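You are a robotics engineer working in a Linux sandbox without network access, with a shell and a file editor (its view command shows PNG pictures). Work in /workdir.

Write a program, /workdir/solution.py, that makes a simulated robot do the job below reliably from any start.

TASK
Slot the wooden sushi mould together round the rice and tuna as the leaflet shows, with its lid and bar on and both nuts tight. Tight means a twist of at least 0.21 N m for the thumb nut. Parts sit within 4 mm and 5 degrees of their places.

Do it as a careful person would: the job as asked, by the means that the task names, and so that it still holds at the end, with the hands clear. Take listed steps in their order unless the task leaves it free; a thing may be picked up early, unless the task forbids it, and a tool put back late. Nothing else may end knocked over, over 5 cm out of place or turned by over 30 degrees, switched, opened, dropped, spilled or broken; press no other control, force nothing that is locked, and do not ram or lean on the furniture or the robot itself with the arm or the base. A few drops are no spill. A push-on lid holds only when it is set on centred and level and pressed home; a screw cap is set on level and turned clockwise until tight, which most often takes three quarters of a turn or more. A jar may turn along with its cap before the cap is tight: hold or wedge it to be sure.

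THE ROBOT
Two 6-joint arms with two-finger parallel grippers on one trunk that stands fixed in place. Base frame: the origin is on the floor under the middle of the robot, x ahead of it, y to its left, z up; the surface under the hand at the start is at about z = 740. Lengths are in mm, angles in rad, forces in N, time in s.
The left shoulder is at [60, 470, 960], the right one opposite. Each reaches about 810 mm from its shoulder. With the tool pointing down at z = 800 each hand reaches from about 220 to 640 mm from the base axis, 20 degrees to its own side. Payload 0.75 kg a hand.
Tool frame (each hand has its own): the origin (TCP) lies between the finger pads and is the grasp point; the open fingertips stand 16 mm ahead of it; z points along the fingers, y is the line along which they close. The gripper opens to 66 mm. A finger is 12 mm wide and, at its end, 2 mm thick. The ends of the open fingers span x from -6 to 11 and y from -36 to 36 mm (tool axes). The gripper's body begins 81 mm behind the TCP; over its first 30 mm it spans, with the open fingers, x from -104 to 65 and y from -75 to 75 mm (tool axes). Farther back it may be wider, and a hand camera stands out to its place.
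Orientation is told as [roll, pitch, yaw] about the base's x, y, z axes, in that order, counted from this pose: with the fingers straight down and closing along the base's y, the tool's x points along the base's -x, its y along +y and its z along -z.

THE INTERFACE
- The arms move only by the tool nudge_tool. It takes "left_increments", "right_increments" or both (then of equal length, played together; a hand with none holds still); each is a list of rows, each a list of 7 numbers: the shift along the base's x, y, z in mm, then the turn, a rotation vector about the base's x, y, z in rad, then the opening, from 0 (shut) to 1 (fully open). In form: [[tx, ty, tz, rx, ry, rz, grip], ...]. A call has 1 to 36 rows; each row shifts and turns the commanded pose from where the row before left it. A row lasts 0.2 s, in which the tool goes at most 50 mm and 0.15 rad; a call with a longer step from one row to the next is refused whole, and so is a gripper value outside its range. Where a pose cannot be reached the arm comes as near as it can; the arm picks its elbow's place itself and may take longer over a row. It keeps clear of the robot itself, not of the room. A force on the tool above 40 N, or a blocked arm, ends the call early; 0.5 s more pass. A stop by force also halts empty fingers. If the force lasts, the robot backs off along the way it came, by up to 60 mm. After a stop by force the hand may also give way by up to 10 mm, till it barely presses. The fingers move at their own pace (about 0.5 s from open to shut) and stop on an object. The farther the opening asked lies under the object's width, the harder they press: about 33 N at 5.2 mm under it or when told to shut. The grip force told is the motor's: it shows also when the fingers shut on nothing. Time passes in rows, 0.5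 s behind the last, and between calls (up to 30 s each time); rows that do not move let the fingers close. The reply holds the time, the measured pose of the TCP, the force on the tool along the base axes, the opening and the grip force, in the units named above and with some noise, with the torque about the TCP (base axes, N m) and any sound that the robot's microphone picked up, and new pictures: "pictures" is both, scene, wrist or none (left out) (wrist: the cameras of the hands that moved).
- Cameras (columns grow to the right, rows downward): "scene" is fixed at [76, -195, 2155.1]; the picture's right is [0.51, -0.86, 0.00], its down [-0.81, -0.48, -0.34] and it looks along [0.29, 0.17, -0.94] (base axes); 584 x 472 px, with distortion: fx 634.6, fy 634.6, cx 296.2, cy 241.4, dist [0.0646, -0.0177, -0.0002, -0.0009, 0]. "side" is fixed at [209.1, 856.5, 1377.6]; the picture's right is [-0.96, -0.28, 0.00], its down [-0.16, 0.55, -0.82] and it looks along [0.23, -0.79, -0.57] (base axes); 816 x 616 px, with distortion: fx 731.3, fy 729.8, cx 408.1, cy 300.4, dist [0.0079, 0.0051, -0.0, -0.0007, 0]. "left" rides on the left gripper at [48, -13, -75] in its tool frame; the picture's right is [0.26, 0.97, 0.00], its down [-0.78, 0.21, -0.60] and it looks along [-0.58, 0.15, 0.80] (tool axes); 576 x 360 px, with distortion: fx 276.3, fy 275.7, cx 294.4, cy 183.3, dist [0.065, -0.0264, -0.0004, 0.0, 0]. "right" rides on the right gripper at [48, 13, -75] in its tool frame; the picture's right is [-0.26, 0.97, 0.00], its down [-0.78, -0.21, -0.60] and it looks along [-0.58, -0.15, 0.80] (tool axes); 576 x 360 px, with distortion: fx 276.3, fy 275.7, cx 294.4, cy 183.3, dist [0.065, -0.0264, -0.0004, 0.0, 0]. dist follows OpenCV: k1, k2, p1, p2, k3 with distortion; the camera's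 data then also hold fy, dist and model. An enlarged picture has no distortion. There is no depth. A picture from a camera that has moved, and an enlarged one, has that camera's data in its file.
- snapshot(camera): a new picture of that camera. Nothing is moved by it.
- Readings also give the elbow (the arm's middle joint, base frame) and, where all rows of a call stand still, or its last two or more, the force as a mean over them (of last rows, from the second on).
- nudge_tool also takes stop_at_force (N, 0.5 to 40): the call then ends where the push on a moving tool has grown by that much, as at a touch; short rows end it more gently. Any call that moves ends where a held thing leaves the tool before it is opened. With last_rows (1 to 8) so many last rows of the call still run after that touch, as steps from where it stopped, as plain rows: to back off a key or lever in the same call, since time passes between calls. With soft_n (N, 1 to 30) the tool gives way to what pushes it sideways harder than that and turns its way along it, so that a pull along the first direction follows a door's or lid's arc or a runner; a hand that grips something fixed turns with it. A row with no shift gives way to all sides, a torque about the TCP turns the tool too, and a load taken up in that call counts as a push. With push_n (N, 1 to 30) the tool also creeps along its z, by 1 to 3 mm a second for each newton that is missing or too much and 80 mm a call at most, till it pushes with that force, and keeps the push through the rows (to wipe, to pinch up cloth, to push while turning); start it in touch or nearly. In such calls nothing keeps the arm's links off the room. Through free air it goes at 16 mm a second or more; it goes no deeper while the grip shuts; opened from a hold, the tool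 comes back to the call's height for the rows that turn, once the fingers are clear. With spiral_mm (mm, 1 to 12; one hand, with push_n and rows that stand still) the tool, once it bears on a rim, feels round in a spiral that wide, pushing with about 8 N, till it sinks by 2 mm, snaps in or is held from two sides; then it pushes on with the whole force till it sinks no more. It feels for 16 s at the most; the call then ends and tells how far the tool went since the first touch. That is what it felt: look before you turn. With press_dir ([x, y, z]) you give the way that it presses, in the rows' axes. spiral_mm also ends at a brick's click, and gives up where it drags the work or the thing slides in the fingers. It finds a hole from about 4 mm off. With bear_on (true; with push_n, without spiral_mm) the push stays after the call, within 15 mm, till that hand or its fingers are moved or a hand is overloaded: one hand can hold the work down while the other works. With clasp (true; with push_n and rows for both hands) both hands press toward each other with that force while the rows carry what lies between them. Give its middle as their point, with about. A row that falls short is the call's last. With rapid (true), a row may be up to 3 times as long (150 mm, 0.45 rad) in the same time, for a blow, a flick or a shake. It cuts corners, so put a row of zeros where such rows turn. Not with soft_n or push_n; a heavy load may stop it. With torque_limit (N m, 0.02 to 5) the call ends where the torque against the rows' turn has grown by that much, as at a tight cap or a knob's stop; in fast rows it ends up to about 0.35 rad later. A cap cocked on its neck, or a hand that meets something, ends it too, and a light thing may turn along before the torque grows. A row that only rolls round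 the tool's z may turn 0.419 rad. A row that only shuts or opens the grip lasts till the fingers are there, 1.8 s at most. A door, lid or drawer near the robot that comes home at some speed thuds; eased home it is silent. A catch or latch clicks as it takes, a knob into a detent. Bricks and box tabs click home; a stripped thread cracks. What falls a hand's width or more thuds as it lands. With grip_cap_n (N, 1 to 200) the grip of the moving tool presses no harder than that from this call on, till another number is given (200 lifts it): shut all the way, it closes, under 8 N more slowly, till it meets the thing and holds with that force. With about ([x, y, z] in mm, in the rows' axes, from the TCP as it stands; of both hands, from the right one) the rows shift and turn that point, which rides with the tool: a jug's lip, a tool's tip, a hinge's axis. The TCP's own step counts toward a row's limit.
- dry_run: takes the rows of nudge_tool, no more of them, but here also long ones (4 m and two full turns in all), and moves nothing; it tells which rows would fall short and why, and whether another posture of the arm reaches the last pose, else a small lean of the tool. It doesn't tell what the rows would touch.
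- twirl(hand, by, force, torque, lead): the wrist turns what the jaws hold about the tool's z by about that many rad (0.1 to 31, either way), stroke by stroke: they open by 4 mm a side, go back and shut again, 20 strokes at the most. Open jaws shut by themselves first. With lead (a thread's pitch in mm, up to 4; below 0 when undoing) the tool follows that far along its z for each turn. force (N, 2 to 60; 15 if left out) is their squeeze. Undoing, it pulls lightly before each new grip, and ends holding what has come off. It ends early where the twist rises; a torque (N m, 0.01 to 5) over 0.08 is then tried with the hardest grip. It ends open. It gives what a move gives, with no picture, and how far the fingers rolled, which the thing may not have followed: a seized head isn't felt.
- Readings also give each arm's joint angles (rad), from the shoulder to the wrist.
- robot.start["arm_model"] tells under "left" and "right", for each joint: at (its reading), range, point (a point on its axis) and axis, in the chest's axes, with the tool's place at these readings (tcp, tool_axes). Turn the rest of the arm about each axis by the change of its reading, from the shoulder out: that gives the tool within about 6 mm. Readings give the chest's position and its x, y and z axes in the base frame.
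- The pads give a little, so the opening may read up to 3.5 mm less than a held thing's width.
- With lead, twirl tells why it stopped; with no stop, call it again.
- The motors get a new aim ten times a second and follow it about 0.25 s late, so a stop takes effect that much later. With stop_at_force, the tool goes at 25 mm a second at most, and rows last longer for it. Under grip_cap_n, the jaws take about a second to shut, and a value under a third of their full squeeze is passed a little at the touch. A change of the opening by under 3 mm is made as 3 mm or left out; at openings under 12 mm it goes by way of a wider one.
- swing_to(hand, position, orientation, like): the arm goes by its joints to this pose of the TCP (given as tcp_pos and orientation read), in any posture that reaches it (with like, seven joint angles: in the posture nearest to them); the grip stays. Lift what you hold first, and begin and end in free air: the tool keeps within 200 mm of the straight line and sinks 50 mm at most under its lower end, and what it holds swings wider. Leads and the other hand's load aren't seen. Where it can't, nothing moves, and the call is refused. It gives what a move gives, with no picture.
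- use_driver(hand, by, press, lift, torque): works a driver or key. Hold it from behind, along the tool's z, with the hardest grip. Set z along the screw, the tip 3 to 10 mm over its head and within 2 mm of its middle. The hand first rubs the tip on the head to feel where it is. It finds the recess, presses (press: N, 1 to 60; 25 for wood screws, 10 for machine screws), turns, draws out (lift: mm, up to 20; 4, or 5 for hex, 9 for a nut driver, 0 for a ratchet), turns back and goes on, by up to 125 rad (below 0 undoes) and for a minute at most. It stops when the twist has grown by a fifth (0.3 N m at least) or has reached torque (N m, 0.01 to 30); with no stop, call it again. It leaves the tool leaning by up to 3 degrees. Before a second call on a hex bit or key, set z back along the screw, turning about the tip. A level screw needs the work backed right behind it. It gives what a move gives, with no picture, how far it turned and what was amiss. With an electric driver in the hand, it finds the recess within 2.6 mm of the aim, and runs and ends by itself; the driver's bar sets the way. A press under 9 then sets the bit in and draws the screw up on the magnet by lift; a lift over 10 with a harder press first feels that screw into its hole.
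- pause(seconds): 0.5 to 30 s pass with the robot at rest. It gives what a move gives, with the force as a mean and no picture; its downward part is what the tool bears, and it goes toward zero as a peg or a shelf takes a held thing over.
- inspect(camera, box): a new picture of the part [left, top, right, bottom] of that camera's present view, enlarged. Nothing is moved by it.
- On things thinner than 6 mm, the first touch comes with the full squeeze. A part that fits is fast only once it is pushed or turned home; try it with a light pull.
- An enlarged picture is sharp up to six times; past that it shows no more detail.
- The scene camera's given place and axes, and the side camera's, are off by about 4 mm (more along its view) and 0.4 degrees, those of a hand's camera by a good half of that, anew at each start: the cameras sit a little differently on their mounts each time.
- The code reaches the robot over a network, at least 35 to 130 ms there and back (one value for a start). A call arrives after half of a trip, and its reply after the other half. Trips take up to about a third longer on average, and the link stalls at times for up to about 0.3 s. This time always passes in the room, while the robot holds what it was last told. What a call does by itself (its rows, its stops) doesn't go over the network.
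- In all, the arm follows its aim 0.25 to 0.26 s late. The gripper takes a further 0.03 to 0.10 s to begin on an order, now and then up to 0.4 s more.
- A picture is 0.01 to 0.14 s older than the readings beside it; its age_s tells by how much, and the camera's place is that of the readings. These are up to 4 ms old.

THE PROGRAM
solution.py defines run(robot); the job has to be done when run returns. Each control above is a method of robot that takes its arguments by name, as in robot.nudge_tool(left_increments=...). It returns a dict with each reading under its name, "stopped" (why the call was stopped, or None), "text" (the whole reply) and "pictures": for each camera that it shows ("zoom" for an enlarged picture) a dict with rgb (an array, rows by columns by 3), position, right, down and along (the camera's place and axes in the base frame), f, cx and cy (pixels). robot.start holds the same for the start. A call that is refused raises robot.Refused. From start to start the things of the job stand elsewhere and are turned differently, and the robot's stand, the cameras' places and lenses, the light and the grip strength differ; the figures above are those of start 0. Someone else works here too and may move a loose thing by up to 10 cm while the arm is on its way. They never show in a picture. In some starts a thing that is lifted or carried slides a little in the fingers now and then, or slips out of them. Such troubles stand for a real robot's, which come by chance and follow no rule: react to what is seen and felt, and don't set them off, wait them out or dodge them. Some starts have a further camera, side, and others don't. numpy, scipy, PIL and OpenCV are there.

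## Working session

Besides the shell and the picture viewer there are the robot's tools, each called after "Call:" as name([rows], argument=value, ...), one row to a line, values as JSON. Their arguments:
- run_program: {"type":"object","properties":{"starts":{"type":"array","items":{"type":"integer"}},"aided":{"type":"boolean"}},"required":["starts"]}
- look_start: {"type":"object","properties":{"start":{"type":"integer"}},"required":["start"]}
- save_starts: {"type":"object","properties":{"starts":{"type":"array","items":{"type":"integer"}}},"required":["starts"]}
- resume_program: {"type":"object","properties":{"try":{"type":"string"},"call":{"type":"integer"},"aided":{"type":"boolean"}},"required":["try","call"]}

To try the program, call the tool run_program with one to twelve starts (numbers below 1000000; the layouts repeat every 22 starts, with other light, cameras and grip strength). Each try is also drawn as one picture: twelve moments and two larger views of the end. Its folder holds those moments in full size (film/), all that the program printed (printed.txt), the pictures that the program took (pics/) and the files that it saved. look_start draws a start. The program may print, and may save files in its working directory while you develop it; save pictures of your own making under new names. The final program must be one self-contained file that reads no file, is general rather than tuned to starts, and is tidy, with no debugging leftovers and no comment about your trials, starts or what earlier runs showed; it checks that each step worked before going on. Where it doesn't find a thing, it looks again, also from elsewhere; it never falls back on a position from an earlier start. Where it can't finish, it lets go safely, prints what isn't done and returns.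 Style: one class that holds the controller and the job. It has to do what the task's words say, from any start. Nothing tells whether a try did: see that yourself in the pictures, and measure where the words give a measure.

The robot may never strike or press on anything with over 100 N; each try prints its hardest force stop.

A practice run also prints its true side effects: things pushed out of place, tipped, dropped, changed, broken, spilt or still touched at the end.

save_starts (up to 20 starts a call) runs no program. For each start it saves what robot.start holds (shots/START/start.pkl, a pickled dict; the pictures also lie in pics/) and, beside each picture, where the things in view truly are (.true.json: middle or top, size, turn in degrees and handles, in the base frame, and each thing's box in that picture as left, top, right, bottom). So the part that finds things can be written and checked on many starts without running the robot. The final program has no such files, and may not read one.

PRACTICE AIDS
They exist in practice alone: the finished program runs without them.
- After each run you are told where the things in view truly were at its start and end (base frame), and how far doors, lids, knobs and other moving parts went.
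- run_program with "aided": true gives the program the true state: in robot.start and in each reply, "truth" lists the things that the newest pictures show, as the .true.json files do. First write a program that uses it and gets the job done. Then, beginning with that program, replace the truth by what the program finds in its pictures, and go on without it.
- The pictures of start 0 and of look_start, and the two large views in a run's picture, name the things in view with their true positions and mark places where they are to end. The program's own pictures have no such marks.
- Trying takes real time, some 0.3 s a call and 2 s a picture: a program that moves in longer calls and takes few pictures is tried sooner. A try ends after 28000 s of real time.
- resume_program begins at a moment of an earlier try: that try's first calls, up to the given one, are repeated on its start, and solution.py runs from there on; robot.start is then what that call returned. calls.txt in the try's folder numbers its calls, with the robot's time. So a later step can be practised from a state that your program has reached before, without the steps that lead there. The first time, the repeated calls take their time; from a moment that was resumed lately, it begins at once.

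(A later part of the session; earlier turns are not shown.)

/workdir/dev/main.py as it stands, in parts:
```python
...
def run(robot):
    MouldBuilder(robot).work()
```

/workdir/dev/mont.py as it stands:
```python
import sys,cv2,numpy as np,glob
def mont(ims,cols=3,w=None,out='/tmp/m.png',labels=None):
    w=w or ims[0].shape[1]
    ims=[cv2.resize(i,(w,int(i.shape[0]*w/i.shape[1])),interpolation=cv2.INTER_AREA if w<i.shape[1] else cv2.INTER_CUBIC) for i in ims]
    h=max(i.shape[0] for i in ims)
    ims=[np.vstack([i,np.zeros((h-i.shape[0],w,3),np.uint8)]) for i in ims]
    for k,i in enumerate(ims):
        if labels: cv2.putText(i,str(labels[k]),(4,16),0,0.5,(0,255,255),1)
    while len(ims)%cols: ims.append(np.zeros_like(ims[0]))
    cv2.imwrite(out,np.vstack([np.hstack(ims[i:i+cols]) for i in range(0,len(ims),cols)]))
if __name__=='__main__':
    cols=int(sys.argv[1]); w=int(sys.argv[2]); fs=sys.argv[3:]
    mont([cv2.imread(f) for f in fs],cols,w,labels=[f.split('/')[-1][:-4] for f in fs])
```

Call:
run_program(starts=[222,223,224,225,226,227,228,229,230,231,232,233])

```text
start 222: the program ran to its end; ended at 2209 s after 1057 calls; force stops 0; side effects: none; picture: runs/047_start222/film.png
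truly, at the start (base frame, mm): mould base middle [348.0, -79.0, 815.0], turned 1.0 degrees; rice bar middle [276.0, 329.0, 752.0], turned -138.0 degrees; tuna slice middle [513.0, 435.0, 749.0], turned 0.0 degrees; tuna slice middle [499.0, 289.0, 754.0], turned -56.0 degrees; long wall middle [387.0, -269.0, 774.0], turned -90.0 degrees; long wall middle [442.0, -269.0, 774.0], turned -90.0 degrees; end wall middle [502.0, -224.0, 774.0], turned -90.0 degrees; end wall middle [557.0, -224.0, 774.0], turned -90.0 degrees; mould lid middle [646.0, 331.0, 765.0], turned -14.0 degrees; clamp bar middle [562.0, 11.0, 756.0], turned -90.0 degrees; thumb nut middle [334.0, -193.0, 754.0], turned -83.0 degrees; thumb nut middle [509.0, -377.0, 757.0], turned 58.0 degrees; black cutting board middle [502.0, 11.0, 748.0], turned -90.0 degrees
truly, at the end (base frame, mm): mould base middle [266.0, -23.0, 806.0], turned 92.0 degrees; rice bar middle [266.0, -24.0, 780.0], turned -88.0 degrees; tuna slice middle [267.0, -63.0, 797.0], turned -88.0 degrees; tuna slice middle [264.0, 14.0, 797.0], turned 92.0 degrees; long wall middle [235.0, -24.0, 785.0], turned 92.0 degrees; long wall middle [297.0, -22.0, 785.0], turned 92.0 degrees; end wall middle [269.0, -109.0, 785.0], turned -178.0 degrees; end wall middle [263.0, 62.0, 785.0], turned -178.0 degrees; mould lid middle [265.0, -24.0, 819.0], turned -88.0 degrees; clamp bar middle [266.0, -23.0, 843.0], turned -88.0 degrees; thumb nut middle [270.0, -149.0, 858.0], turned 58.0 degrees; thumb nut middle [261.0, 103.0, 858.0], turned 141.0 degrees
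Setback: the tuna is not where it was.
Setback: the fingers have missed the tuna.
The mould is together and both nuts are tight.

start 223: the program ran to its end; ended at 1644 s after 826 calls; force stops 1, the hardest at 46 N; side effects: none; picture: runs/047_start223/film.png
truly, at the start (base frame, mm): mould base middle [349.0, 108.0, 814.0], turned -139.0 degrees; rice bar middle [344.0, 448.0, 759.0], turned 60.0 degrees; tuna slice middle [423.0, 313.0, 754.0], turned 99.0 degrees; tuna slice middle [492.0, 346.0, 754.0], turned -90.0 degrees; long wall middle [392.0, -160.0, 774.0], turned -90.0 degrees; long wall middle [447.0, -160.0, 774.0], turned -90.0 degrees; end wall middle [507.0, -115.0, 774.0], turned -90.0 degrees; end wall middle [562.0, -115.0, 774.0], turned -90.0 degrees; mould lid middle [590.0, 466.0, 765.0], turned -108.0 degrees; clamp bar middle [567.0, 120.0, 756.0], turned -90.0 degrees; thumb nut middle [535.0, -216.0, 757.0], turned 58.0 degrees; thumb nut middle [640.0, -315.0, 748.0], turned 12.0 degrees; black cutting board middle [507.0, 120.0, 748.0], turned -90.0 degrees
truly, at the end (base frame, mm): mould base middle [274.0, -19.0, 806.0], turned -89.0 degrees; rice bar middle [274.0, -18.0, 780.0], turned 91.0 degrees; tuna slice middle [274.0, 20.0, 797.0], turned -89.0 degrees; tuna slice middle [275.0, -57.0, 797.0], turned -89.0 degrees; long wall middle [243.0, -20.0, 785.0], turned 91.0 degrees; long wall middle [305.0, -19.0, 785.0], turned -89.0 degrees; end wall middle [276.0, -105.0, 785.0], turned -179.0 degrees; end wall middle [273.0, 67.0, 785.0], turned -179.0 degrees; mould lid middle [273.0, -20.0, 819.0], turned 91.0 degrees; clamp bar middle [274.0, -20.0, 843.0], turned -89.0 degrees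; thumb nut middle [277.0, -145.0, 858.0], turned 144.0 degrees; thumb nut middle [272.0, 107.0, 858.0], turned 98.0 degrees
The mould is together and both nuts are tight.

start 224: the program ran to its end; ended at 1817 s after 893 calls; force stops 0; side effects: none; picture: runs/047_start224/film.png
truly, at the start (base frame, mm): mould base middle [350.0, 119.0, 815.0], turned -137.0 degrees; rice bar middle [368.0, 423.0, 761.0], turned 48.0 degrees; tuna slice middle [494.0, 447.0, 754.0], turned -92.0 degrees; tuna slice middle [543.0, 345.0, 754.0], turned -131.0 degrees; long wall middle [371.0, -163.0, 774.0], turned -92.0 degrees; long wall middle [426.0, -165.0, 774.0], turned -92.0 degrees; end wall middle [487.0, -122.0, 774.0], turned -92.0 degrees; end wall middle [542.0, -124.0, 774.0], turned -92.0 degrees; mould lid middle [626.0, 440.0, 765.0], turned -14.0 degrees; clamp bar middle [620.0, -73.0, 756.0], turned -84.0 degrees; thumb nut middle [613.0, -289.0, 757.0], turned -6.0 degrees; thumb nut middle [501.0, -216.0, 757.0], turned -129.0 degrees; black cutting board middle [496.0, 113.0, 748.0], turned -92.0 degrees
truly, at the end (base frame, mm): mould base middle [262.0, -20.0, 806.0], turned -91.0 degrees; rice bar middle [263.0, -21.0, 780.0], turned 89.0 degrees; tuna slice middle [262.0, -59.0, 797.0], turned -91.0 degrees; tuna slice middle [263.0, 18.0, 797.0], turned -91.0 degrees; long wall middle [232.0, -20.0, 785.0], turned 89.0 degrees; long wall middle [293.0, -21.0, 785.0], turned 89.0 degrees; end wall middle [261.0, -106.0, 785.0], turned 179.0 degrees; end wall middle [264.0, 65.0, 785.0], turned 178.0 degrees; mould lid middle [263.0, -21.0, 819.0], turned -91.0 degrees; clamp bar middle [262.0, -20.0, 843.0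], turned 89.0 degrees; thumb nut middle [265.0, 105.0, 858.0], turned 52.0 degrees; thumb nut middle [260.0, -146.0, 858.0], turned -44.0 degrees
The mould is together and both nuts are tight.

start 225: the program ran to its end; ended at 1663 s after 833 calls; force stops 0; side effects: none; picture: runs/047_start225/film.png
truly, at the start (base frame, mm): mould base middle [398.0, 27.0, 815.0], turned -93.0 degrees; rice bar middle [348.0, 354.0, 761.0], turned 137.0 degrees; tuna slice middle [488.0, 412.0, 754.0], turned -24.0 degrees; tuna slice middle [486.0, 235.0, 754.0], turned 29.0 degrees; long wall middle [372.0, -257.0, 774.0], turned -91.0 degrees; long wall middle [427.0, -258.0, 774.0], turned -91.0 degrees; end wall middle [488.0, -214.0, 774.0], turned -91.0 degrees; end wall middle [543.0, -215.0, 774.0], turned -91.0 degrees; mould lid middle [643.0, 298.0, 765.0], turned -21.0 degrees; clamp bar middle [552.0, 20.0, 756.0], turned -91.0 degrees; thumb nut middle [588.0, -249.0, 757.0], turned 87.0 degrees; thumb nut middle [511.0, -318.0, 757.0], turned 163.0 degrees; black cutting board middle [492.0, 21.0, 748.0], turned -91.0 degrees
truly, at the end (base frame, mm): mould base middle [260.0, -22.0, 806.0], turned -91.0 degrees; rice bar middle [259.0, -21.0, 780.0], turned -91.0 degrees; tuna slice middle [258.0, -62.0, 797.0], turned -91.0 degrees; tuna slice middle [260.0, 16.0, 797.0], turned 89.0 degrees; long wall middle [229.0, -22.0, 785.0], turned 89.0 degrees; long wall middle [291.0, -22.0, 785.0], turned 89.0 degrees; end wall middle [259.0, -108.0, 785.0], turned 179.0 degrees; end wall middle [262.0, 64.0, 785.0], turned 179.0 degrees; mould lid middle [260.0, -22.0, 819.0], turned -91.0 degrees; clamp bar middle [260.0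, -22.0, 843.0], turned -91.0 degrees; thumb nut middle [262.0, 104.0, 858.0], turned 171.0 degrees; thumb nut middle [259.0, -148.0, 858.0], turned -113.0 degrees
The mould is together and both nuts are tight.

start 226: the program ran to its end; ended at 1902 s after 965 calls; force stops 0; side effects: none; picture: runs/047_start226/film.png
truly, at the start (base frame, mm): mould base middle [396.0, 139.0, 815.0], turned -154.0 degrees; rice bar middle [336.0, 437.0, 760.0], turned -6.0 degrees; tuna slice middle [659.0, 385.0, 752.0], turned -94.0 degrees; tuna slice middle [390.0, 308.0, 754.0], turned 16.0 degrees; long wall middle [398.0, -173.0, 774.0], turned -89.0 degrees; long wall middle [453.0, -172.0, 774.0], turned -89.0 degrees; end wall middle [512.0, -125.0, 774.0], turned -89.0 degrees; end wall middle [567.0, -124.0, 774.0], turned -89.0 degrees; mould lid middle [511.0, 473.0, 765.0], turned -121.0 degrees; clamp bar middle [631.0, 100.0, 756.0], turned 90.0 degrees; thumb nut middle [583.0, -249.0, 757.0], turned -109.0 degrees; thumb nut middle [658.0, -142.0, 757.0], turned 1.0 degrees; black cutting board middle [507.0, 109.0, 748.0], turned -89.0 degrees
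truly, at the end (base frame, mm): mould base middle [282.0, -22.0, 806.0], turned -88.0 degrees; rice bar middle [281.0, -21.0, 780.0], turned 92.0 degrees; tuna slice middle [283.0, -59.0, 797.0], turned -88.0 degrees; tuna slice middle [281.0, 17.0, 797.0], turned -88.0 degrees; long wall middle [251.0, -23.0, 785.0], turned 91.0 degrees; long wall middle [313.0, -21.0, 785.0], turned -89.0 degrees; end wall middle [284.0, -108.0, 785.0], turned -179.0 degrees; end wall middle [280.0, 64.0, 785.0], turned -178.0 degrees; mould lid middle [281.0, -22.0, 819.0], turned 92.0 degrees; clamp bar middle [282.0, -22.0, 843.0], turned 91.0 degrees; thumb nut middle [286.0, -148.0, 858.0], turned -23.0 degrees; thumb nut middle [278.0, 104.0, 858.0], turned 165.0 degrees
Setback: the fingers do not get round the tuna.
The mould is together and both nuts are tight.

start 227: the program ran to its end; ended at 1590 s after 804 calls; force stops 0; side effects: none; picture: runs/047_start227/film.png
truly, at the start (base frame, mm): mould base middle [452.0, 20.0, 815.0], turned -90.0 degrees; rice bar middle [362.0, 347.0, 761.0], turned -50.0 degrees; tuna slice middle [499.0, 392.0, 754.0], turned 162.0 degrees; tuna slice middle [460.0, 220.0, 754.0], turned 1.0 degrees; long wall middle [392.0, -260.0, 774.0], turned -90.0 degrees; long wall middle [447.0, -260.0, 774.0], turned -90.0 degrees; end wall middle [507.0, -215.0, 774.0], turned -90.0 degrees; end wall middle [562.0, -215.0, 774.0], turned -90.0 degrees; mould lid middle [608.0, 273.0, 765.0], turned -112.0 degrees; clamp bar middle [567.0, 20.0, 756.0], turned -90.0 degrees; thumb nut middle [578.0, -313.0, 757.0], turned -77.0 degrees; thumb nut middle [585.0, -423.0, 748.0], turned 110.0 degrees;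 black cutting board middle [507.0, 20.0, 748.0], turned -90.0 degrees
truly, at the end (base frame, mm): mould base middle [273.0, -20.0, 806.0], turned -90.0 degrees; rice bar middle [274.0, -19.0, 780.0], turned -90.0 degrees; tuna slice middle [273.0, -59.0, 797.0], turned 90.0 degrees; tuna slice middle [273.0, 18.0, 797.0], turned 90.0 degrees; long wall middle [242.0, -19.0, 785.0], turned 90.0 degrees; long wall middle [304.0, -19.0, 787.0], turned -90.0 degrees; end wall middle [272.0, -106.0, 787.0], turned -180.0 degrees; end wall middle [273.0, 66.0, 785.0], turned 180.0 degrees; mould lid middle [272.0, -19.0, 819.0], turned 90.0 degrees; clamp bar middle [273.0, -19.0, 843.0], turned -90.0 degrees; thumb nut middle [272.0, -146.0, 858.0], turned 6.0 degrees; thumb nut middle [273.0, 106.0, 858.0], turned -164.0 degrees
The mould is together and both nuts are tight.

start 228: the program ran to its end; ended at 7540 s after 2841 calls; force stops 5, the hardest at 55 N; side effects: none; picture: runs/047_start228/film.png
truly, at the start (base frame, mm): mould base middle [419.0, 37.0, 815.0], turned 105.0 degrees; rice bar middle [432.0, 462.0, 752.0], turned 169.0 degrees; tuna slice middle [570.0, 251.0, 754.0], turned 7.0 degrees; tuna slice middle [473.0, 293.0, 754.0], turned 86.0 degrees; long wall middle [392.0, -260.0, 774.0], turned -90.0 degrees; long wall middle [447.0, -260.0, 774.0], turned -90.0 degrees; end wall middle [507.0, -215.0, 774.0], turned -90.0 degrees; end wall middle [562.0, -215.0, 774.0], turned -90.0 degrees; mould lid middle [579.0, 374.0, 765.0], turned 89.0 degrees; clamp bar middle [567.0, 20.0, 756.0], turned -90.0 degrees; thumb nut middle [627.0, -291.0, 757.0], turned -18.0 degrees; thumb nut middle [519.0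, -418.0, 748.0], turned -67.0 degrees; black cutting board middle [507.0, 20.0, 748.0], turned -90.0 degrees
truly, at the end (base frame, mm): mould base middle [361.0, -59.0, 815.0], turned 54.0 degrees; rice bar middle [361.0, -60.0, 789.0], turned -126.0 degrees; tuna slice middle [338.0, -92.0, 806.0], turned -126.0 degrees; tuna slice middle [382.0, -29.0, 806.0], turned -126.0 degrees; long wall middle [336.0, -40.0, 794.0], turned 54.0 degrees; long wall middle [386.0, -77.0, 794.0], turned -126.0 degrees; end wall middle [310.0, -128.0, 794.0], turned 144.0 degrees; end wall middle [411.0, 11.0, 794.0], turned 144.0 degrees; mould lid middle [361.0, -59.0, 828.0], turned 54.0 degrees; clamp bar middle [361.0, -59.0, 852.0], turned -126.0 degrees; thumb nut middle [435.0, 43.0, 869.0], turned 134.0 degrees; thumb nut middle [287.0, -161.0, 867.0], turned -17.0 degrees
Setback: the rice is not where it was.
Setback: the long wall has slipped from the fingers.
Setback: the long wall has slipped from the fingers.
Setback: the long wall has slipped from the fingers.
Setback: the fingers do not hold the nut.
Setback: the left arm was stopped on its way.
Setback: the nut has slipped from the fingers.
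Setback: the left arm was stopped on its way.
Setback: the left arm was stopped on its way.
Setback: the left arm was stopped on its way.
Setback: the lid is not to be found.
Setback: the lid is not to be found.
Setback: the lid is not to be found.
Setback: the lid is not to be found.
Setback: the lid will not sit right.
Setback: the lid is not to be found.
Not done: lid, bar, nut, nut.

start 229: the program ran to its end; ended at 2113 s after 1083 calls; force stops 1, the hardest at 46 N; side effects: none; picture: runs/047_start229/film.png
truly, at the start (base frame, mm): mould base middle [452.0, 70.0, 815.0], turned -90.0 degrees; rice bar middle [366.0, 379.0, 761.0], turned 59.0 degrees; tuna slice middle [490.0, 353.0, 754.0], turned 1.0 degrees; tuna slice middle [345.0, 240.0, 752.0], turned -86.0 degrees; long wall middle [392.0, -210.0, 774.0], turned -90.0 degrees; long wall middle [447.0, -210.0, 774.0], turned -90.0 degrees; end wall middle [507.0, -165.0, 774.0], turned -90.0 degrees; end wall middle [562.0, -165.0, 774.0], turned -90.0 degrees; mould lid middle [556.0, 430.0, 765.0], turned 179.0 degrees; clamp bar middle [616.0, 100.0, 756.0], turned 106.0 degrees; thumb nut middle [501.0, -373.0, 748.0], turned -113.0 degrees; thumb nut middle [668.0, -202.0, 753.0], turned 56.0 degrees; black cutting board middle [507.0, 70.0, 748.0], turned -90.0 degrees
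truly, at the end (base frame, mm): mould base middle [285.0, -27.0, 806.0], turned -90.0 degrees; rice bar middle [285.0, -26.0, 780.0], turned -90.0 degrees; tuna slice middle [286.0, -66.0, 797.0], turned -90.0 degrees; tuna slice middle [286.0, 12.0, 797.0], turned 90.0 degrees; long wall middle [254.0, -27.0, 785.0], turned 90.0 degrees; long wall middle [316.0, -27.0, 785.0], turned -90.0 degrees; end wall middle [285.0, -113.0, 785.0], turned 180.0 degrees; end wall middle [285.0, 59.0, 785.0], turned 180.0 degrees; mould lid middle [283.0, -26.0, 819.0], turned 90.0 degrees; clamp bar middle [285.0, -27.0, 843.0], turned 90.0 degrees; thumb nut middle [285.0, -153.0, 858.0], turned -26.0 degrees; thumb nut middle [285.0, 99.0, 858.0], turned 2.0 degrees
Setback: the tuna is not where it was.
Setback: the tuna is not where it was.
Setback: the long wall has slipped from the fingers.
Setback: the nut has slipped from the fingers.
The mould is together and both nuts are tight.

start 230: the program ran to its end; ended at 1846 s after 932 calls; force stops 0; side effects: none; picture: runs/047_start230/film.png
truly, at the start (base frame, mm): mould base middle [359.0, 142.0, 815.0], turned -4.0 degrees; rice bar middle [478.0, 531.0, 759.0], turned -44.0 degrees; tuna slice middle [665.0, 392.0, 754.0], turned -55.0 degrees; tuna slice middle [347.0, 296.0, 753.0], turned -38.0 degrees; long wall middle [384.0, -164.0, 774.0], turned -91.0 degrees; long wall middle [439.0, -166.0, 774.0], turned -91.0 degrees; end wall middle [500.0, -122.0, 774.0], turned -91.0 degrees; end wall middle [555.0, -123.0, 774.0], turned -91.0 degrees; mould lid middle [585.0, 392.0, 765.0], turned -91.0 degrees; clamp bar middle [565.0, 112.0, 756.0], turned -91.0 degrees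; thumb nut middle [605.0, -146.0, 757.0], turned 27.0 degrees; thumb nut middle [625.0, -199.0, 757.0], turned -157.0 degrees; black cutting board middle [505.0, 113.0, 748.0], turned -91.0 degrees
truly, at the end (base frame, mm): mould base middle [276.0, -35.0, 806.0], turned 90.0 degrees; rice bar middle [276.0, -35.0, 780.0], turned -89.0 degrees; tuna slice middle [276.0, 3.0, 797.0], turned 91.0 degrees; tuna slice middle [277.0, -73.0, 797.0], turned 90.0 degrees; long wall middle [246.0, -36.0, 785.0], turned 90.0 degrees; long wall middle [308.0, -35.0, 785.0], turned 90.0 degrees; end wall middle [277.0, -121.0, 785.0], turned -180.0 degrees; end wall middle [276.0, 51.0, 785.0], turned -180.0 degrees; mould lid middle [276.0, -35.0, 819.0], turned -90.0 degrees; clamp bar middle [276.0, -35.0, 843.0], turned -90.0 degrees; thumb nut middle [277.0, -161.0, 858.0], turned 113.0 degrees; thumb nut middle [275.0, 91.0, 858.0], turned -69.0 degrees
Setback: the tuna is not where it was.
The mould is together and both nuts are tight.

start 231: the program ran to its end; ended at 2007 s after 1047 calls; force stops 0; side effects: none; picture: runs/047_start231/film.png
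truly, at the start (base frame, mm): mould base middle [361.0, 35.0, 815.0], turned 5.0 degrees; rice bar middle [367.0, 385.0, 761.0], turned 46.0 degrees; tuna slice middle [500.0, 435.0, 754.0], turned -173.0 degrees; tuna slice middle [503.0, 331.0, 754.0], turned 75.0 degrees; long wall middle [392.0, -210.0, 774.0], turned -90.0 degrees; long wall middle [447.0, -210.0, 774.0], turned -90.0 degrees; end wall middle [507.0, -165.0, 774.0], turned -90.0 degrees; end wall middle [562.0, -165.0, 774.0], turned -90.0 degrees; mould lid middle [640.0, 321.0, 765.0], turned -90.0 degrees; clamp bar middle [567.0, 70.0, 756.0], turned -90.0 degrees; thumb nut middle [582.0, -323.0, 757.0], turned -104.0 degrees; thumb nut middle [520.0, -358.0, 748.0], turned -39.0 degrees; black cutting board middle [507.0, 70.0, 748.0], turned -90.0 degrees
truly, at the end (base frame, mm): mould base middle [282.0, -24.0, 806.0], turned 90.0 degrees; rice bar middle [281.0, -25.0, 780.0], turned 90.0 degrees; tuna slice middle [282.0, -62.0, 797.0], turned -90.0 degrees; tuna slice middle [282.0, 15.0, 797.0], turned 90.0 degrees; long wall middle [251.0, -24.0, 785.0], turned 90.0 degrees; long wall middle [313.0, -24.0, 785.0], turned 90.0 degrees; end wall middle [282.0, -110.0, 785.0], turned -180.0 degrees; end wall middle [282.0, 62.0, 785.0], turned -179.0 degrees; mould lid middle [281.0, -24.0, 819.0], turned -90.0 degrees; clamp bar middle [282.0, -24.0, 843.0], turned -90.0 degrees; thumb nut middle [281.0, 102.0, 858.0], turned -18.0 degrees; thumb nut middle [282.0, -150.0, 858.0], turned 45.0 degrees
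Setback: the long wall has slipped from the fingers.
Setback: the long wall has slipped from the fingers.
The mould is together and both nuts are tight.

start 232: the program ran to its end; ended at 1719 s after 866 calls; force stops 0; side effects: none; picture: runs/047_start232/film.png
truly, at the start (base frame, mm): mould base middle [369.0, 53.0, 815.0], turned -5.0 degrees; rice bar middle [352.0, 425.0, 760.0], turned 32.0 degrees; tuna slice middle [406.0, 276.0, 754.0], turned 94.0 degrees; tuna slice middle [556.0, 486.0, 752.0], turned 126.0 degrees; long wall middle [392.0, -210.0, 774.0], turned -90.0 degrees; long wall middle [447.0, -210.0, 774.0], turned -90.0 degrees; end wall middle [507.0, -165.0, 774.0], turned -90.0 degrees; end wall middle [562.0, -165.0, 774.0], turned -90.0 degrees; mould lid middle [571.0, 334.0, 765.0], turned 103.0 degrees; clamp bar middle [567.0, 70.0, 756.0], turned -90.0 degrees; thumb nut middle [543.0, -358.0, 748.0], turned 133.0 degrees; thumb nut middle [650.0, -166.0, 757.0], turned -88.0 degrees; black cutting board middle [507.0, 70.0, 748.0], turned -90.0 degrees
truly, at the end (base frame, mm): mould base middle [276.0, -26.0, 806.0], turned 89.0 degrees; rice bar middle [277.0, -27.0, 780.0], turned 89.0 degrees; tuna slice middle [278.0, 12.0, 797.0], turned -91.0 degrees; tuna slice middle [277.0, -65.0, 797.0], turned 89.0 degrees; long wall middle [245.0, -26.0, 785.0], turned 89.0 degrees; long wall middle [307.0, -26.0, 785.0], turned 89.0 degrees; end wall middle [275.0, -112.0, 785.0], turned 179.0 degrees; end wall middle [278.0, 60.0, 785.0], turned 179.0 degrees; mould lid middle [276.0, -26.0, 819.0], turned 89.0 degrees; clamp bar middle [276.0, -26.0, 843.0], turned -91.0 degrees; thumb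 nut middle [275.0, -152.0, 858.0], turned -142.0 degrees; thumb nut middle [278.0, 100.0, 858.0], turned 107.0 degrees
Setback: the rice is not where it was.
The mould is together and both nuts are tight.

start 233: the program ran to its end; ended at 1745 s after 890 calls; force stops 0; side effects: none; picture: runs/047_start233/film.png
truly, at the start (base frame, mm): mould base middle [435.0, 14.0, 815.0], turned -90.0 degrees; rice bar middle [350.0, 334.0, 760.0], turned 14.0 degrees; tuna slice middle [527.0, 217.0, 754.0], turned 15.0 degrees; tuna slice middle [405.0, 232.0, 754.0], turned 156.0 degrees; long wall middle [392.0, -260.0, 774.0], turned -90.0 degrees; long wall middle [447.0, -260.0, 774.0], turned -90.0 degrees; end wall middle [507.0, -215.0, 774.0], turned -90.0 degrees; end wall middle [562.0, -215.0, 774.0], turned -90.0 degrees; mould lid middle [634.0, 315.0, 765.0], turned 176.0 degrees; clamp bar middle [567.0, 20.0, 756.0], turned -90.0 degrees; thumb nut middle [646.0, -319.0, 757.0], turned 10.0 degrees; thumb nut middle [622.0, -369.0, 757.0], turned 176.0 degrees; black cutting board middle [507.0, 20.0, 748.0], turned -90.0 degrees
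truly, at the end (base frame, mm): mould base middle [274.0, -25.0, 806.0], turned -90.0 degrees; rice bar middle [273.0, -26.0, 780.0], turned 90.0 degrees; tuna slice middle [273.0, -64.0, 797.0], turned -89.0 degrees; tuna slice middle [273.0, 14.0, 797.0], turned -89.0 degrees; long wall middle [242.0, -25.0, 785.0], turned 91.0 degrees; long wall middle [304.0, -25.0, 785.0], turned -89.0 degrees; end wall middle [274.0, -111.0, 785.0], turned -179.0 degrees; end wall middle [273.0, 61.0, 785.0], turned -180.0 degrees; mould lid middle [273.0, -25.0, 819.0], turned 90.0 degrees; clamp bar middle [274.0, -25.0, 843.0], turned -90.0 degrees; thumb nut middle [274.0, -151.0, 858.0], turned 100.0 degrees; thumb nut middle [273.0, 101.0, 858.0], turned -105.0 degrees
Setback: the long wall has slipped from the fingers.
The mould is together and both nuts are tight.
```

View /workdir/runs/047_start228/film.png

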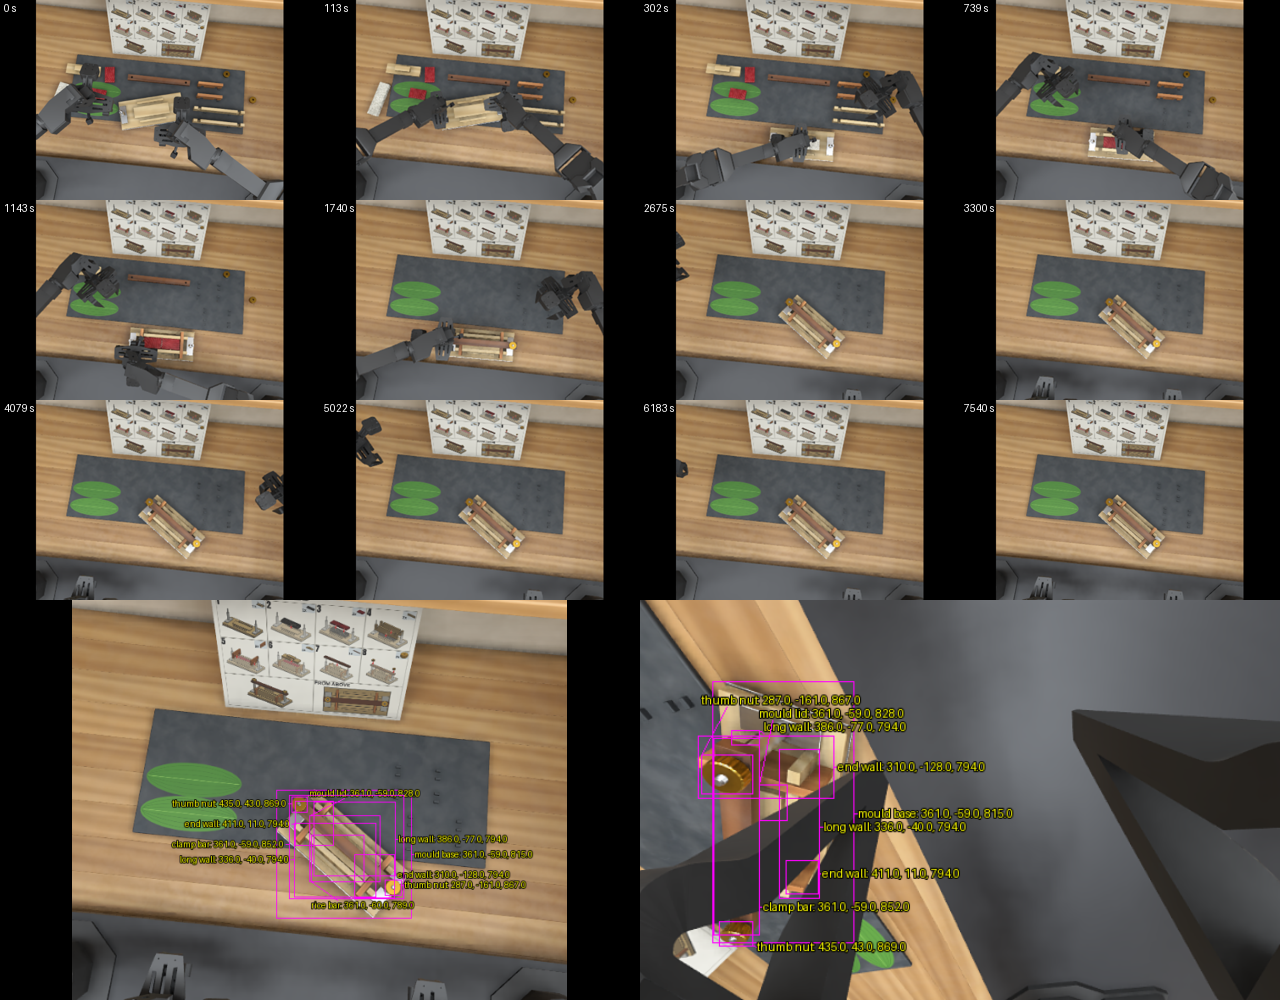

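```bash
cd /workdir/runs/047_start228; ls; ls pics | wc -l; ls pics | head -8; grep -v -E "nudge_tool$|inspect$|pause$|swing_to$" calls.txt | head -20; grep -n swing calls.txt | head -30; for s in 223 229; do grep -n swing ../047_start$s/calls.txt | tr '\n' ';'; echo; done
```

```text
calls.txt
film
film.png
pics
printed.txt
solution.py
2764
000_left.json
000_left.png
000_right.json
000_right.png
000_scene.json
000_scene.png
000_side.json
000_side.png
1:1 0.8 s swing_to
2:2 1.6 s swing_to
305:305 567.9 s swing_to
418:418 773.5 s swing_to
851:851 1641.6 s swing_to
989:989 1940.2 s swing_to
1024:1024 2024.3 s swing_to
1110:1110 2289.7 s swing_to
1:1 0.9 s swing_to;2:2 1.7 s swing_to;528:528 920.7 s swing_to;637:637 1223.5 s swing_to;788:788 1580.7 s swing_to;
1:1 0.8 s swing_to;2:2 1.6 s swing_to;328:328 606.2 s swing_to;670:670 1206.6 s swing_to;779:779 1485.8 s swing_to;877:877 1650.7 s swing_to;1024:1024 2025.2 s swing_to;
```

```bash
cd /workdir/runs/047_start228; ls pics | grep png | sed -n 1,12p | tr '\n' ' '; cat pics/$(ls pics | grep json | sed -n 300p) | head -c 600; echo; awk '$1>=851 && $1<=1130' calls.txt | awk '{printf "%s:%s:%s ", $1,$2,substr($4,1,1)}' | fold -w 220; ls film
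```

```text
000_left.png 000_right.png 000_scene.png 000_side.png 006_zoom.png 007_zoom.png 009_zoom.png 010_zoom.png 012_zoom.png 013_zoom.png 015_zoom.png 016_zoom.png {"position": [158.3, 249.0, 1039.1], "right": [0.818, 0.553, -0.1588], "down": [0.4805, -0.5047, 0.7172], "along": [0.3164, -0.6629, -0.6786], "f": 414.2, "cx": 254.6, "cy": 268.9, "age_s": 0.038}
851:1641.6:s 852:1641.7:i 853:1642.0:i 854:1645.5:n 855:1648.7:n 856:1651.0:n 857:1652.2:n 858:1653.3:n 859:1654.5:n 860:1655.5:p 861:1656.6:p 862:1657.7:n 863:1658.8:p 864:1659.8:p 865:1661.0:n 866:1663.1:n 867:1664.3:n
 868:1664.3:i 869:1664.7:i 870:1664.9:i 871:1666.0:n 872:1670.8:n 873:1670.8:i 874:1672.1:n 875:1673.4:n 876:1676.4:n 877:1676.6:i 878:1679.6:n 879:1679.7:i 880:1682.1:n 881:1684.1:n 882:1684.2:i 883:1684.3:i 884:1690.9:
n 885:1690.9:i 886:1691.1:i 887:1694.2:n 888:1694.2:i 889:1694.4:i 890:1695.5:n 891:1696.7:n 892:1696.7:i 893:1696.9:i 894:1698.2:n 895:1700.4:n 896:1701.5:n 897:1701.6:i 898:1701.8:i 899:1706.6:n 900:1707.5:n 901:1715.4
:n 902:1716.1:n 903:1716.2:i 904:1717.5:n 905:1718.8:n 906:1721.8:n 907:1721.8:i 908:1725.0:n 909:1725.0:i 910:1727.5:n 911:1729.5:n 912:1729.5:i 913:1729.7:i 914:1736.4:n 915:1736.4:i 916:1736.7:i 917:1736.8:i 918:1740.
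1:n 919:1740.1:i 920:1740.2:i 921:1743.7:n 922:1747.1:n 923:1747.1:i 924:1747.3:i 925:1750.7:n 926:1750.8:i 927:1750.9:i 928:1752.2:n 929:1753.3:n 930:1754.5:n 931:1755.7:n 932:1755.7:i 933:1756.0:i 934:1756.2:i 935:1758
.7:n 936:1760.9:n 937:1762.8:n 938:1762.9:i 939:1763.0:i 940:1764.3:n 941:1765.7:n 942:1765.7:i 943:1769.2:n 944:1772.1:n 945:1781.1:n 946:1782.7:n 947:1783.8:n 948:1791.6:n 949:1793.3:n 950:1796.5:n 951:1799.3:n 952:180
9.0:n 953:1810.6:n 954:1811.8:n 955:1819.5:n 956:1821.1:n 957:1824.2:n 958:1827.0:n 959:1836.4:n 960:1837.9:n 961:1839.1:n 962:1847.0:n 963:1848.6:n 964:1851.8:n 965:1854.5:n 966:1863.5:n 967:1865.0:n 968:1866.2:n 969:18
74.0:n 970:1875.5:n 971:1878.7:n 972:1881.6:n 973:1891.4:n 974:1893.0:n 975:1894.1:n 976:1901.9:n 977:1903.4:n 978:1906.6:n 979:1909.8:n 980:1912.9:n 981:1916.1:n 982:1919.5:n 983:1922.7:n 984:1926.2:n 985:1928.2:n 986:1
930.2:n 987:1932.0:n 988:1939.5:n 989:1940.2:s 990:1947.9:n 991:1948.0:i 992:1952.0:n 993:1955.0:n 994:1955.0:i 995:1955.3:i 996:1956.6:i 997:1956.7:i 998:1956.7:i 999:1965.9:n 1000:1969.1:n 1001:1969.2:i 1002:1977.2:n 1
003:1978.0:n 1004:1985.9:n 1005:1985.9:i 1006:1986.1:i 1007:1986.3:i 1008:1987.4:n 1009:1995.3:n 1010:1995.3:i 1011:1996.9:n 1012:1998.3:n 1013:2001.2:n 1014:2001.3:i 1015:2004.6:n 1016:2004.7:i 1017:2007.4:n 1018:2009.3
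:n 1019:2009.4:i 1020:2009.5:i 1021:2015.3:n 1022:2017.5:n 1023:2023.6:n 1024:2024.3:s 1025:2024.4:i 1026:2024.5:i 1027:2029.2:n 1028:2029.2:i 1029:2029.4:i 1030:2032.8:n 1031:2036.2:n 1032:2040.1:n 1033:2041.7:n 1034:20
43.7:n 1035:2045.2:n 1036:2052.5:n 1037:2060.3:n 1038:2060.4:i 1039:2063.9:n 1040:2069.4:n 1041:2069.4:i 1042:2069.7:i 1043:2071.0:i 1044:2071.1:i 1045:2071.1:i 1046:2075.3:n 1047:2080.7:n 1048:2080.8:i 1049:2088.9:n 105
0:2096.7:n 1051:2096.8:i 1052:2096.9:i 1053:2097.1:i 1054:2105.1:n 1055:2112.7:n 1056:2112.8:i 1057:2119.6:n 1058:2124.5:n 1059:2124.5:i 1060:2124.6:i 1061:2126.2:i 1062:2126.3:i 1063:2126.3:i 1064:2159.3:n 1065:2163.9:n
 1066:2169.4:n 1067:2172.2:n 1068:2172.2:i 1069:2172.3:i 1070:2174.0:i 1071:2174.1:i 1072:2174.1:i 1073:2194.4:n 1074:2199.4:n 1075:2199.5:i 1076:2205.1:n 1077:2211.9:n 1078:2212.0:i 1079:2212.3:i 1080:2214.8:i 1081:2214
.9:i 1082:2214.9:i 1083:2224.1:n 1084:2228.9:n 1085:2237.6:n 1086:2238.3:n 1087:2239.3:n 1088:2245.7:n 1089:2245.8:i 1090:2247.7:n 1091:2249.1:n 1092:2252.1:n 1093:2252.1:i 1094:2255.2:n 1095:2255.3:i 1096:2258.1:n 1097:
2260.1:n 1098:2260.1:i 1099:2260.2:i 1100:2267.8:n 1101:2270.0:n 1102:2272.1:n 1103:2274.4:n 1104:2276.1:n 1105:2277.8:n 1106:2279.5:n 1107:2281.7:n 1108:2283.2:n 1109:2288.9:n 1110:2289.7:s 1111:2297.5:n 1112:2297.6:i 1
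113:2303.9:n 1114:2307.3:n 1115:2307.3:i 1116:2307.6:i 1117:2309.0:i 1118:2309.0:i 1119:2309.1:i 1120:2320.6:n 1121:2324.0:n 1122:2328.0:n 1123:2328.1:i 1124:2334.7:n 1125:2340.6:n 1126:2340.6:i 1127:2340.9:i 1128:2342.2
:i 1129:2342.3:i 1130:2342.4:i 00_0s.png
01_113s.png
02_302s.png
03_739s.png
04_1143s.png
05_1740s.png
06_2675s.png
07_3300s.png
08_4079s.png
09_5022s.png
10_6183s.png
11_7540s.png
```

```bash
cd /workdir/runs/047_start228; ls pics | grep png | awk -F_ '{print $1+0, $0}' | sort -n | awk '$1>=900 && $1<=1125 {printf "%s ", $2}' | sed 's/_zoom.png//g'; python - <<'EOF'
import sys; sys.path.insert(0,'/workdir/dev')
from mont import *
import os
ns=[932,933,934,938,939,942,991,994,995,996,997,998,1001,1005,1006,1007,1010,1014,1016,1019,1020,1025,1026,1028]
fs=[f'pics/{n:03d}_zoom.png' for n in ns]
fs=[f for f in fs if os.path.exists(f)]
ims=[cv2.imread(f) for f in fs]
print(len(ims))
ims=[cv2.resize(i,(400,260)) for i in ims]
if ims: mont(ims,5,400,labels=[f[5:-9] for f in fs])
EOF
```

```text
914 915 931 932 933 936 940 942 945 946 948 949 951 952 955 956 960 961 966 970 972 975 976 978 979 980 983 984 987 988 990 991 996 997 998 1002 1003 1006 1057 1060 1061 1062 1063 1064 1067 1071 1072 1073 1076 1080 1082 1085 1086 1091 1092 1094 1095 1105 1108 1109 1110 1111 1112 1115 1118 1119 1120 1123 8
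```

```bash
cd /workdir/dev; cat > calls.py <<'EOF'
"""calls.py RUN cols width call... : montage of the pictures taken at these calls (or lo-hi ranges) of a clean run."""
import sys,glob,os,cv2
from mont import mont
d='/workdir/runs/'+sys.argv[1]; cols,w=int(sys.argv[2]),int(sys.argv[3])
ins=[(int(l.split()[0]),l.split()[1]) for l in open(d+'/calls.txt') if l.split()[-1]=='inspect']
fs=sorted(glob.glob(d+'/pics/*_zoom.png'),key=lambda f:int(os.path.basename(f).split('_')[0]))
assert len(ins)==len(fs),(len(ins),len(fs))
want=set()
for a in sys.argv[4:]:
    lo,_,hi=a.partition('-'); want|=set(range(int(lo),int(hi or lo)+1))
sel=[(c,f) for c,f in zip(ins,fs) if c[0] in want]
mont([cv2.resize(cv2.imread(f),(w,int(w*.66)),interpolation=cv2.INTER_AREA) for _,f in sel],cols,w,labels=[f'{c[0]} {c[1]}s' for c,_ in sel])
EOF
python calls.py 047_start228 5 380 932-1029
```

```text
(no output)
```

View /tmp/m.png

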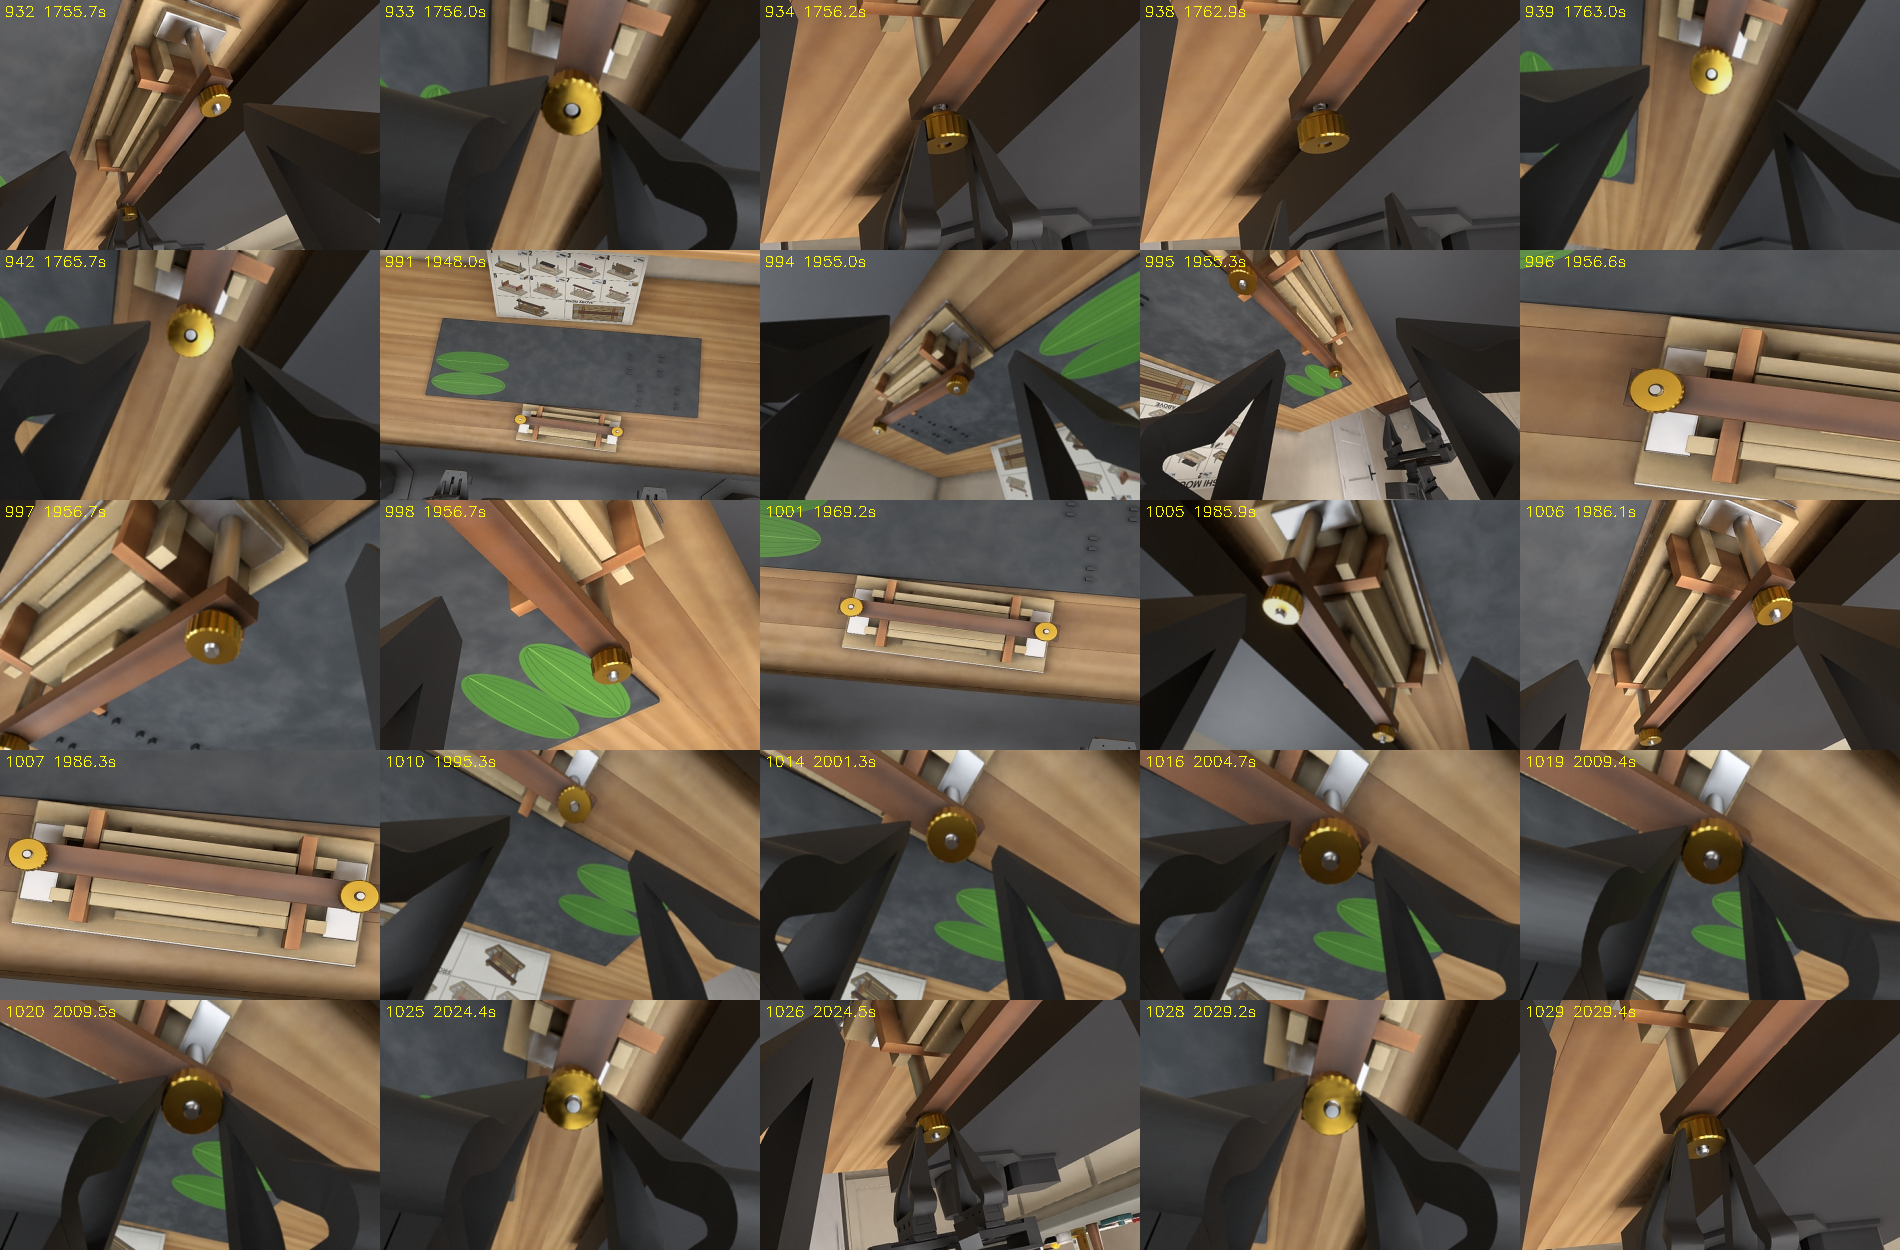

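```bash
cat > /workdir/solution.py <<'EOF'
import numpy as np, cv2
def run(robot):
    r=robot.start
    for k in r:
        if k.startswith('left'): print(k,r[k])
    for cam in ('left','right','scene'):
        s=robot.snapshot(camera=cam); cv2.imwrite(cam+'.png',s['pictures'][cam]['rgb'][:,:,::-1])
        if cam=='right':
            for t in s.get('truth',[]):
                if t['name'] in('mould base','thumb nut'): print(t['name'],t['centre'],t['yaw'],t['tilt'])
EOF
```

```text
(no output)
```

Call:
resume_program(try="047_start228", call=983, aided=true)

```text
start 228: the program ran to its end; ended at 1923 s after 3 calls; force stops 1, the hardest at 42 N; side effects: press nut0 is still touched; picture: runs/048_start228/film.png
truly, at the start (base frame, mm): mould base middle [419.0, 37.0, 815.0], turned 105.0 degrees; rice bar middle [432.0, 462.0, 752.0], turned 169.0 degrees; tuna slice middle [570.0, 251.0, 754.0], turned 7.0 degrees; tuna slice middle [473.0, 293.0, 754.0], turned 86.0 degrees; long wall middle [392.0, -260.0, 774.0], turned -90.0 degrees; long wall middle [447.0, -260.0, 774.0], turned -90.0 degrees; end wall middle [507.0, -215.0, 774.0], turned -90.0 degrees; end wall middle [562.0, -215.0, 774.0], turned -90.0 degrees; mould lid middle [579.0, 374.0, 765.0], turned 89.0 degrees; clamp bar middle [567.0, 20.0, 756.0], turned -90.0 degrees; thumb nut middle [627.0, -291.0, 757.0], turned -18.0 degrees; thumb nut middle [519.0, -418.0, 748.0], turned -67.0 degrees; black cutting board middle [507.0, 20.0, 748.0], turned -90.0 degrees
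truly, at the end (base frame, mm): mould base middle [285.0, -12.0, 806.0], turned 87.0 degrees; rice bar middle [286.0, -13.0, 780.0], turned -93.0 degrees; tuna slice middle [284.0, -52.0, 797.0], turned -93.0 degrees; tuna slice middle [287.0, 25.0, 797.0], turned -92.0 degrees; long wall middle [254.0, -10.0, 785.0], turned 87.0 degrees; long wall middle [316.0, -13.0, 785.0], turned -93.0 degrees; end wall middle [281.0, -98.0, 785.0], turned 177.0 degrees; end wall middle [290.0, 74.0, 785.0], turned 177.0 degrees; mould lid middle [284.0, -12.0, 819.0], turned 87.0 degrees; clamp bar middle [286.0, -12.0, 843.0], turned -93.0 degrees; thumb nut middle [291.0, 114.0, 860.0], turned -10.0 degrees; thumb nut middle [279.0, -138.0, 858.0], turned 16.0 degrees; black cutting board middle [507.0, 20.0, 748.0], turned -90.0 degrees
left_tcp_pos [276.6, 107.8, 883.6]
left_orientation [0.016, 0.005, 1.674]
left_contact_force [-2.1, 3.9, 34.1]
left_moment [0.25, -0.61, 0.27]
left_finger_gap 45.4
left_gripper_force 0.0
left_joint angles [1.025, 0.342, 0.0, 1.712, 0.019, 1.089, 2.688]
left_elbow [141.1, 336.0, 1223.0]
left joints allow a turn about the tool's z of [5.585, -0.349]
mould base [285.0, -12.0, 806.0] 87.0 0
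thumb nut [291.0, 114.0, 860.0] -10.0 0
thumb nut [279.0, -138.0, 858.0] 16.0 0
```

Call:
resume_program(try="047_start228", call=971, aided=true)

```text
start 228: the program ran to its end; ended at 1879 s after 3 calls; force stops 0; side effects: none; picture: runs/049_start228/film.png
truly, at the start (base frame, mm): mould base middle [419.0, 37.0, 815.0], turned 105.0 degrees; rice bar middle [432.0, 462.0, 752.0], turned 169.0 degrees; tuna slice middle [570.0, 251.0, 754.0], turned 7.0 degrees; tuna slice middle [473.0, 293.0, 754.0], turned 86.0 degrees; long wall middle [392.0, -260.0, 774.0], turned -90.0 degrees; long wall middle [447.0, -260.0, 774.0], turned -90.0 degrees; end wall middle [507.0, -215.0, 774.0], turned -90.0 degrees; end wall middle [562.0, -215.0, 774.0], turned -90.0 degrees; mould lid middle [579.0, 374.0, 765.0], turned 89.0 degrees; clamp bar middle [567.0, 20.0, 756.0], turned -90.0 degrees; thumb nut middle [627.0, -291.0, 757.0], turned -18.0 degrees; thumb nut middle [519.0, -418.0, 748.0], turned -67.0 degrees; black cutting board middle [507.0, 20.0, 748.0], turned -90.0 degrees
truly, at the end (base frame, mm): mould base middle [275.0, -21.0, 806.0], turned 91.0 degrees; rice bar middle [276.0, -22.0, 780.0], turned -88.0 degrees; tuna slice middle [277.0, -61.0, 797.0], turned -88.0 degrees; tuna slice middle [274.0, 16.0, 797.0], turned -88.0 degrees; long wall middle [244.0, -22.0, 785.0], turned 92.0 degrees; long wall middle [306.0, -20.0, 785.0], turned -89.0 degrees; end wall middle [277.0, -107.0, 785.0], turned -179.0 degrees; end wall middle [273.0, 65.0, 785.0], turned -178.0 degrees; mould lid middle [274.0, -21.0, 819.0], turned 92.0 degrees; clamp bar middle [275.0, -21.0, 843.0], turned -88.0 degrees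; thumb nut middle [272.0, 105.0, 861.0], turned -50.0 degrees; thumb nut middle [278.0, -147.0, 858.0], turned 20.0 degrees; black cutting board middle [507.0, 20.0, 748.0], turned -90.0 degrees
left_tcp_pos [275.2, 110.2, 871.6]
left_orientation [0.023, -0.028, 1.676]
left_contact_force [1.8, -1.7, 3.8]
left_moment [0.13, 0.14, 0.03]
left_finger_gap 46.5
left_gripper_force 0.0
left_joint angles [1.028, 0.372, 0.0, 1.71, 0.01, 1.094, 2.698]
left_elbow [145.1, 329.0, 1218.0]
left joints allow a turn about the tool's z of [5.76, -0.349]
mould base [275.0, -21.0, 806.0] 91.0 0
thumb nut [272.0, 105.0, 861.0] -50.0 0
thumb nut [278.0, -147.0, 858.0] 20.0 0
```

```bash
cd /workdir; cp dev/clean_v046.py solution.py; python dev/mont.py 3 600 runs/049_start228/{left,right,scene}.png runs/048_start228/{left,right,scene}.png
```

```text
(no output)
```

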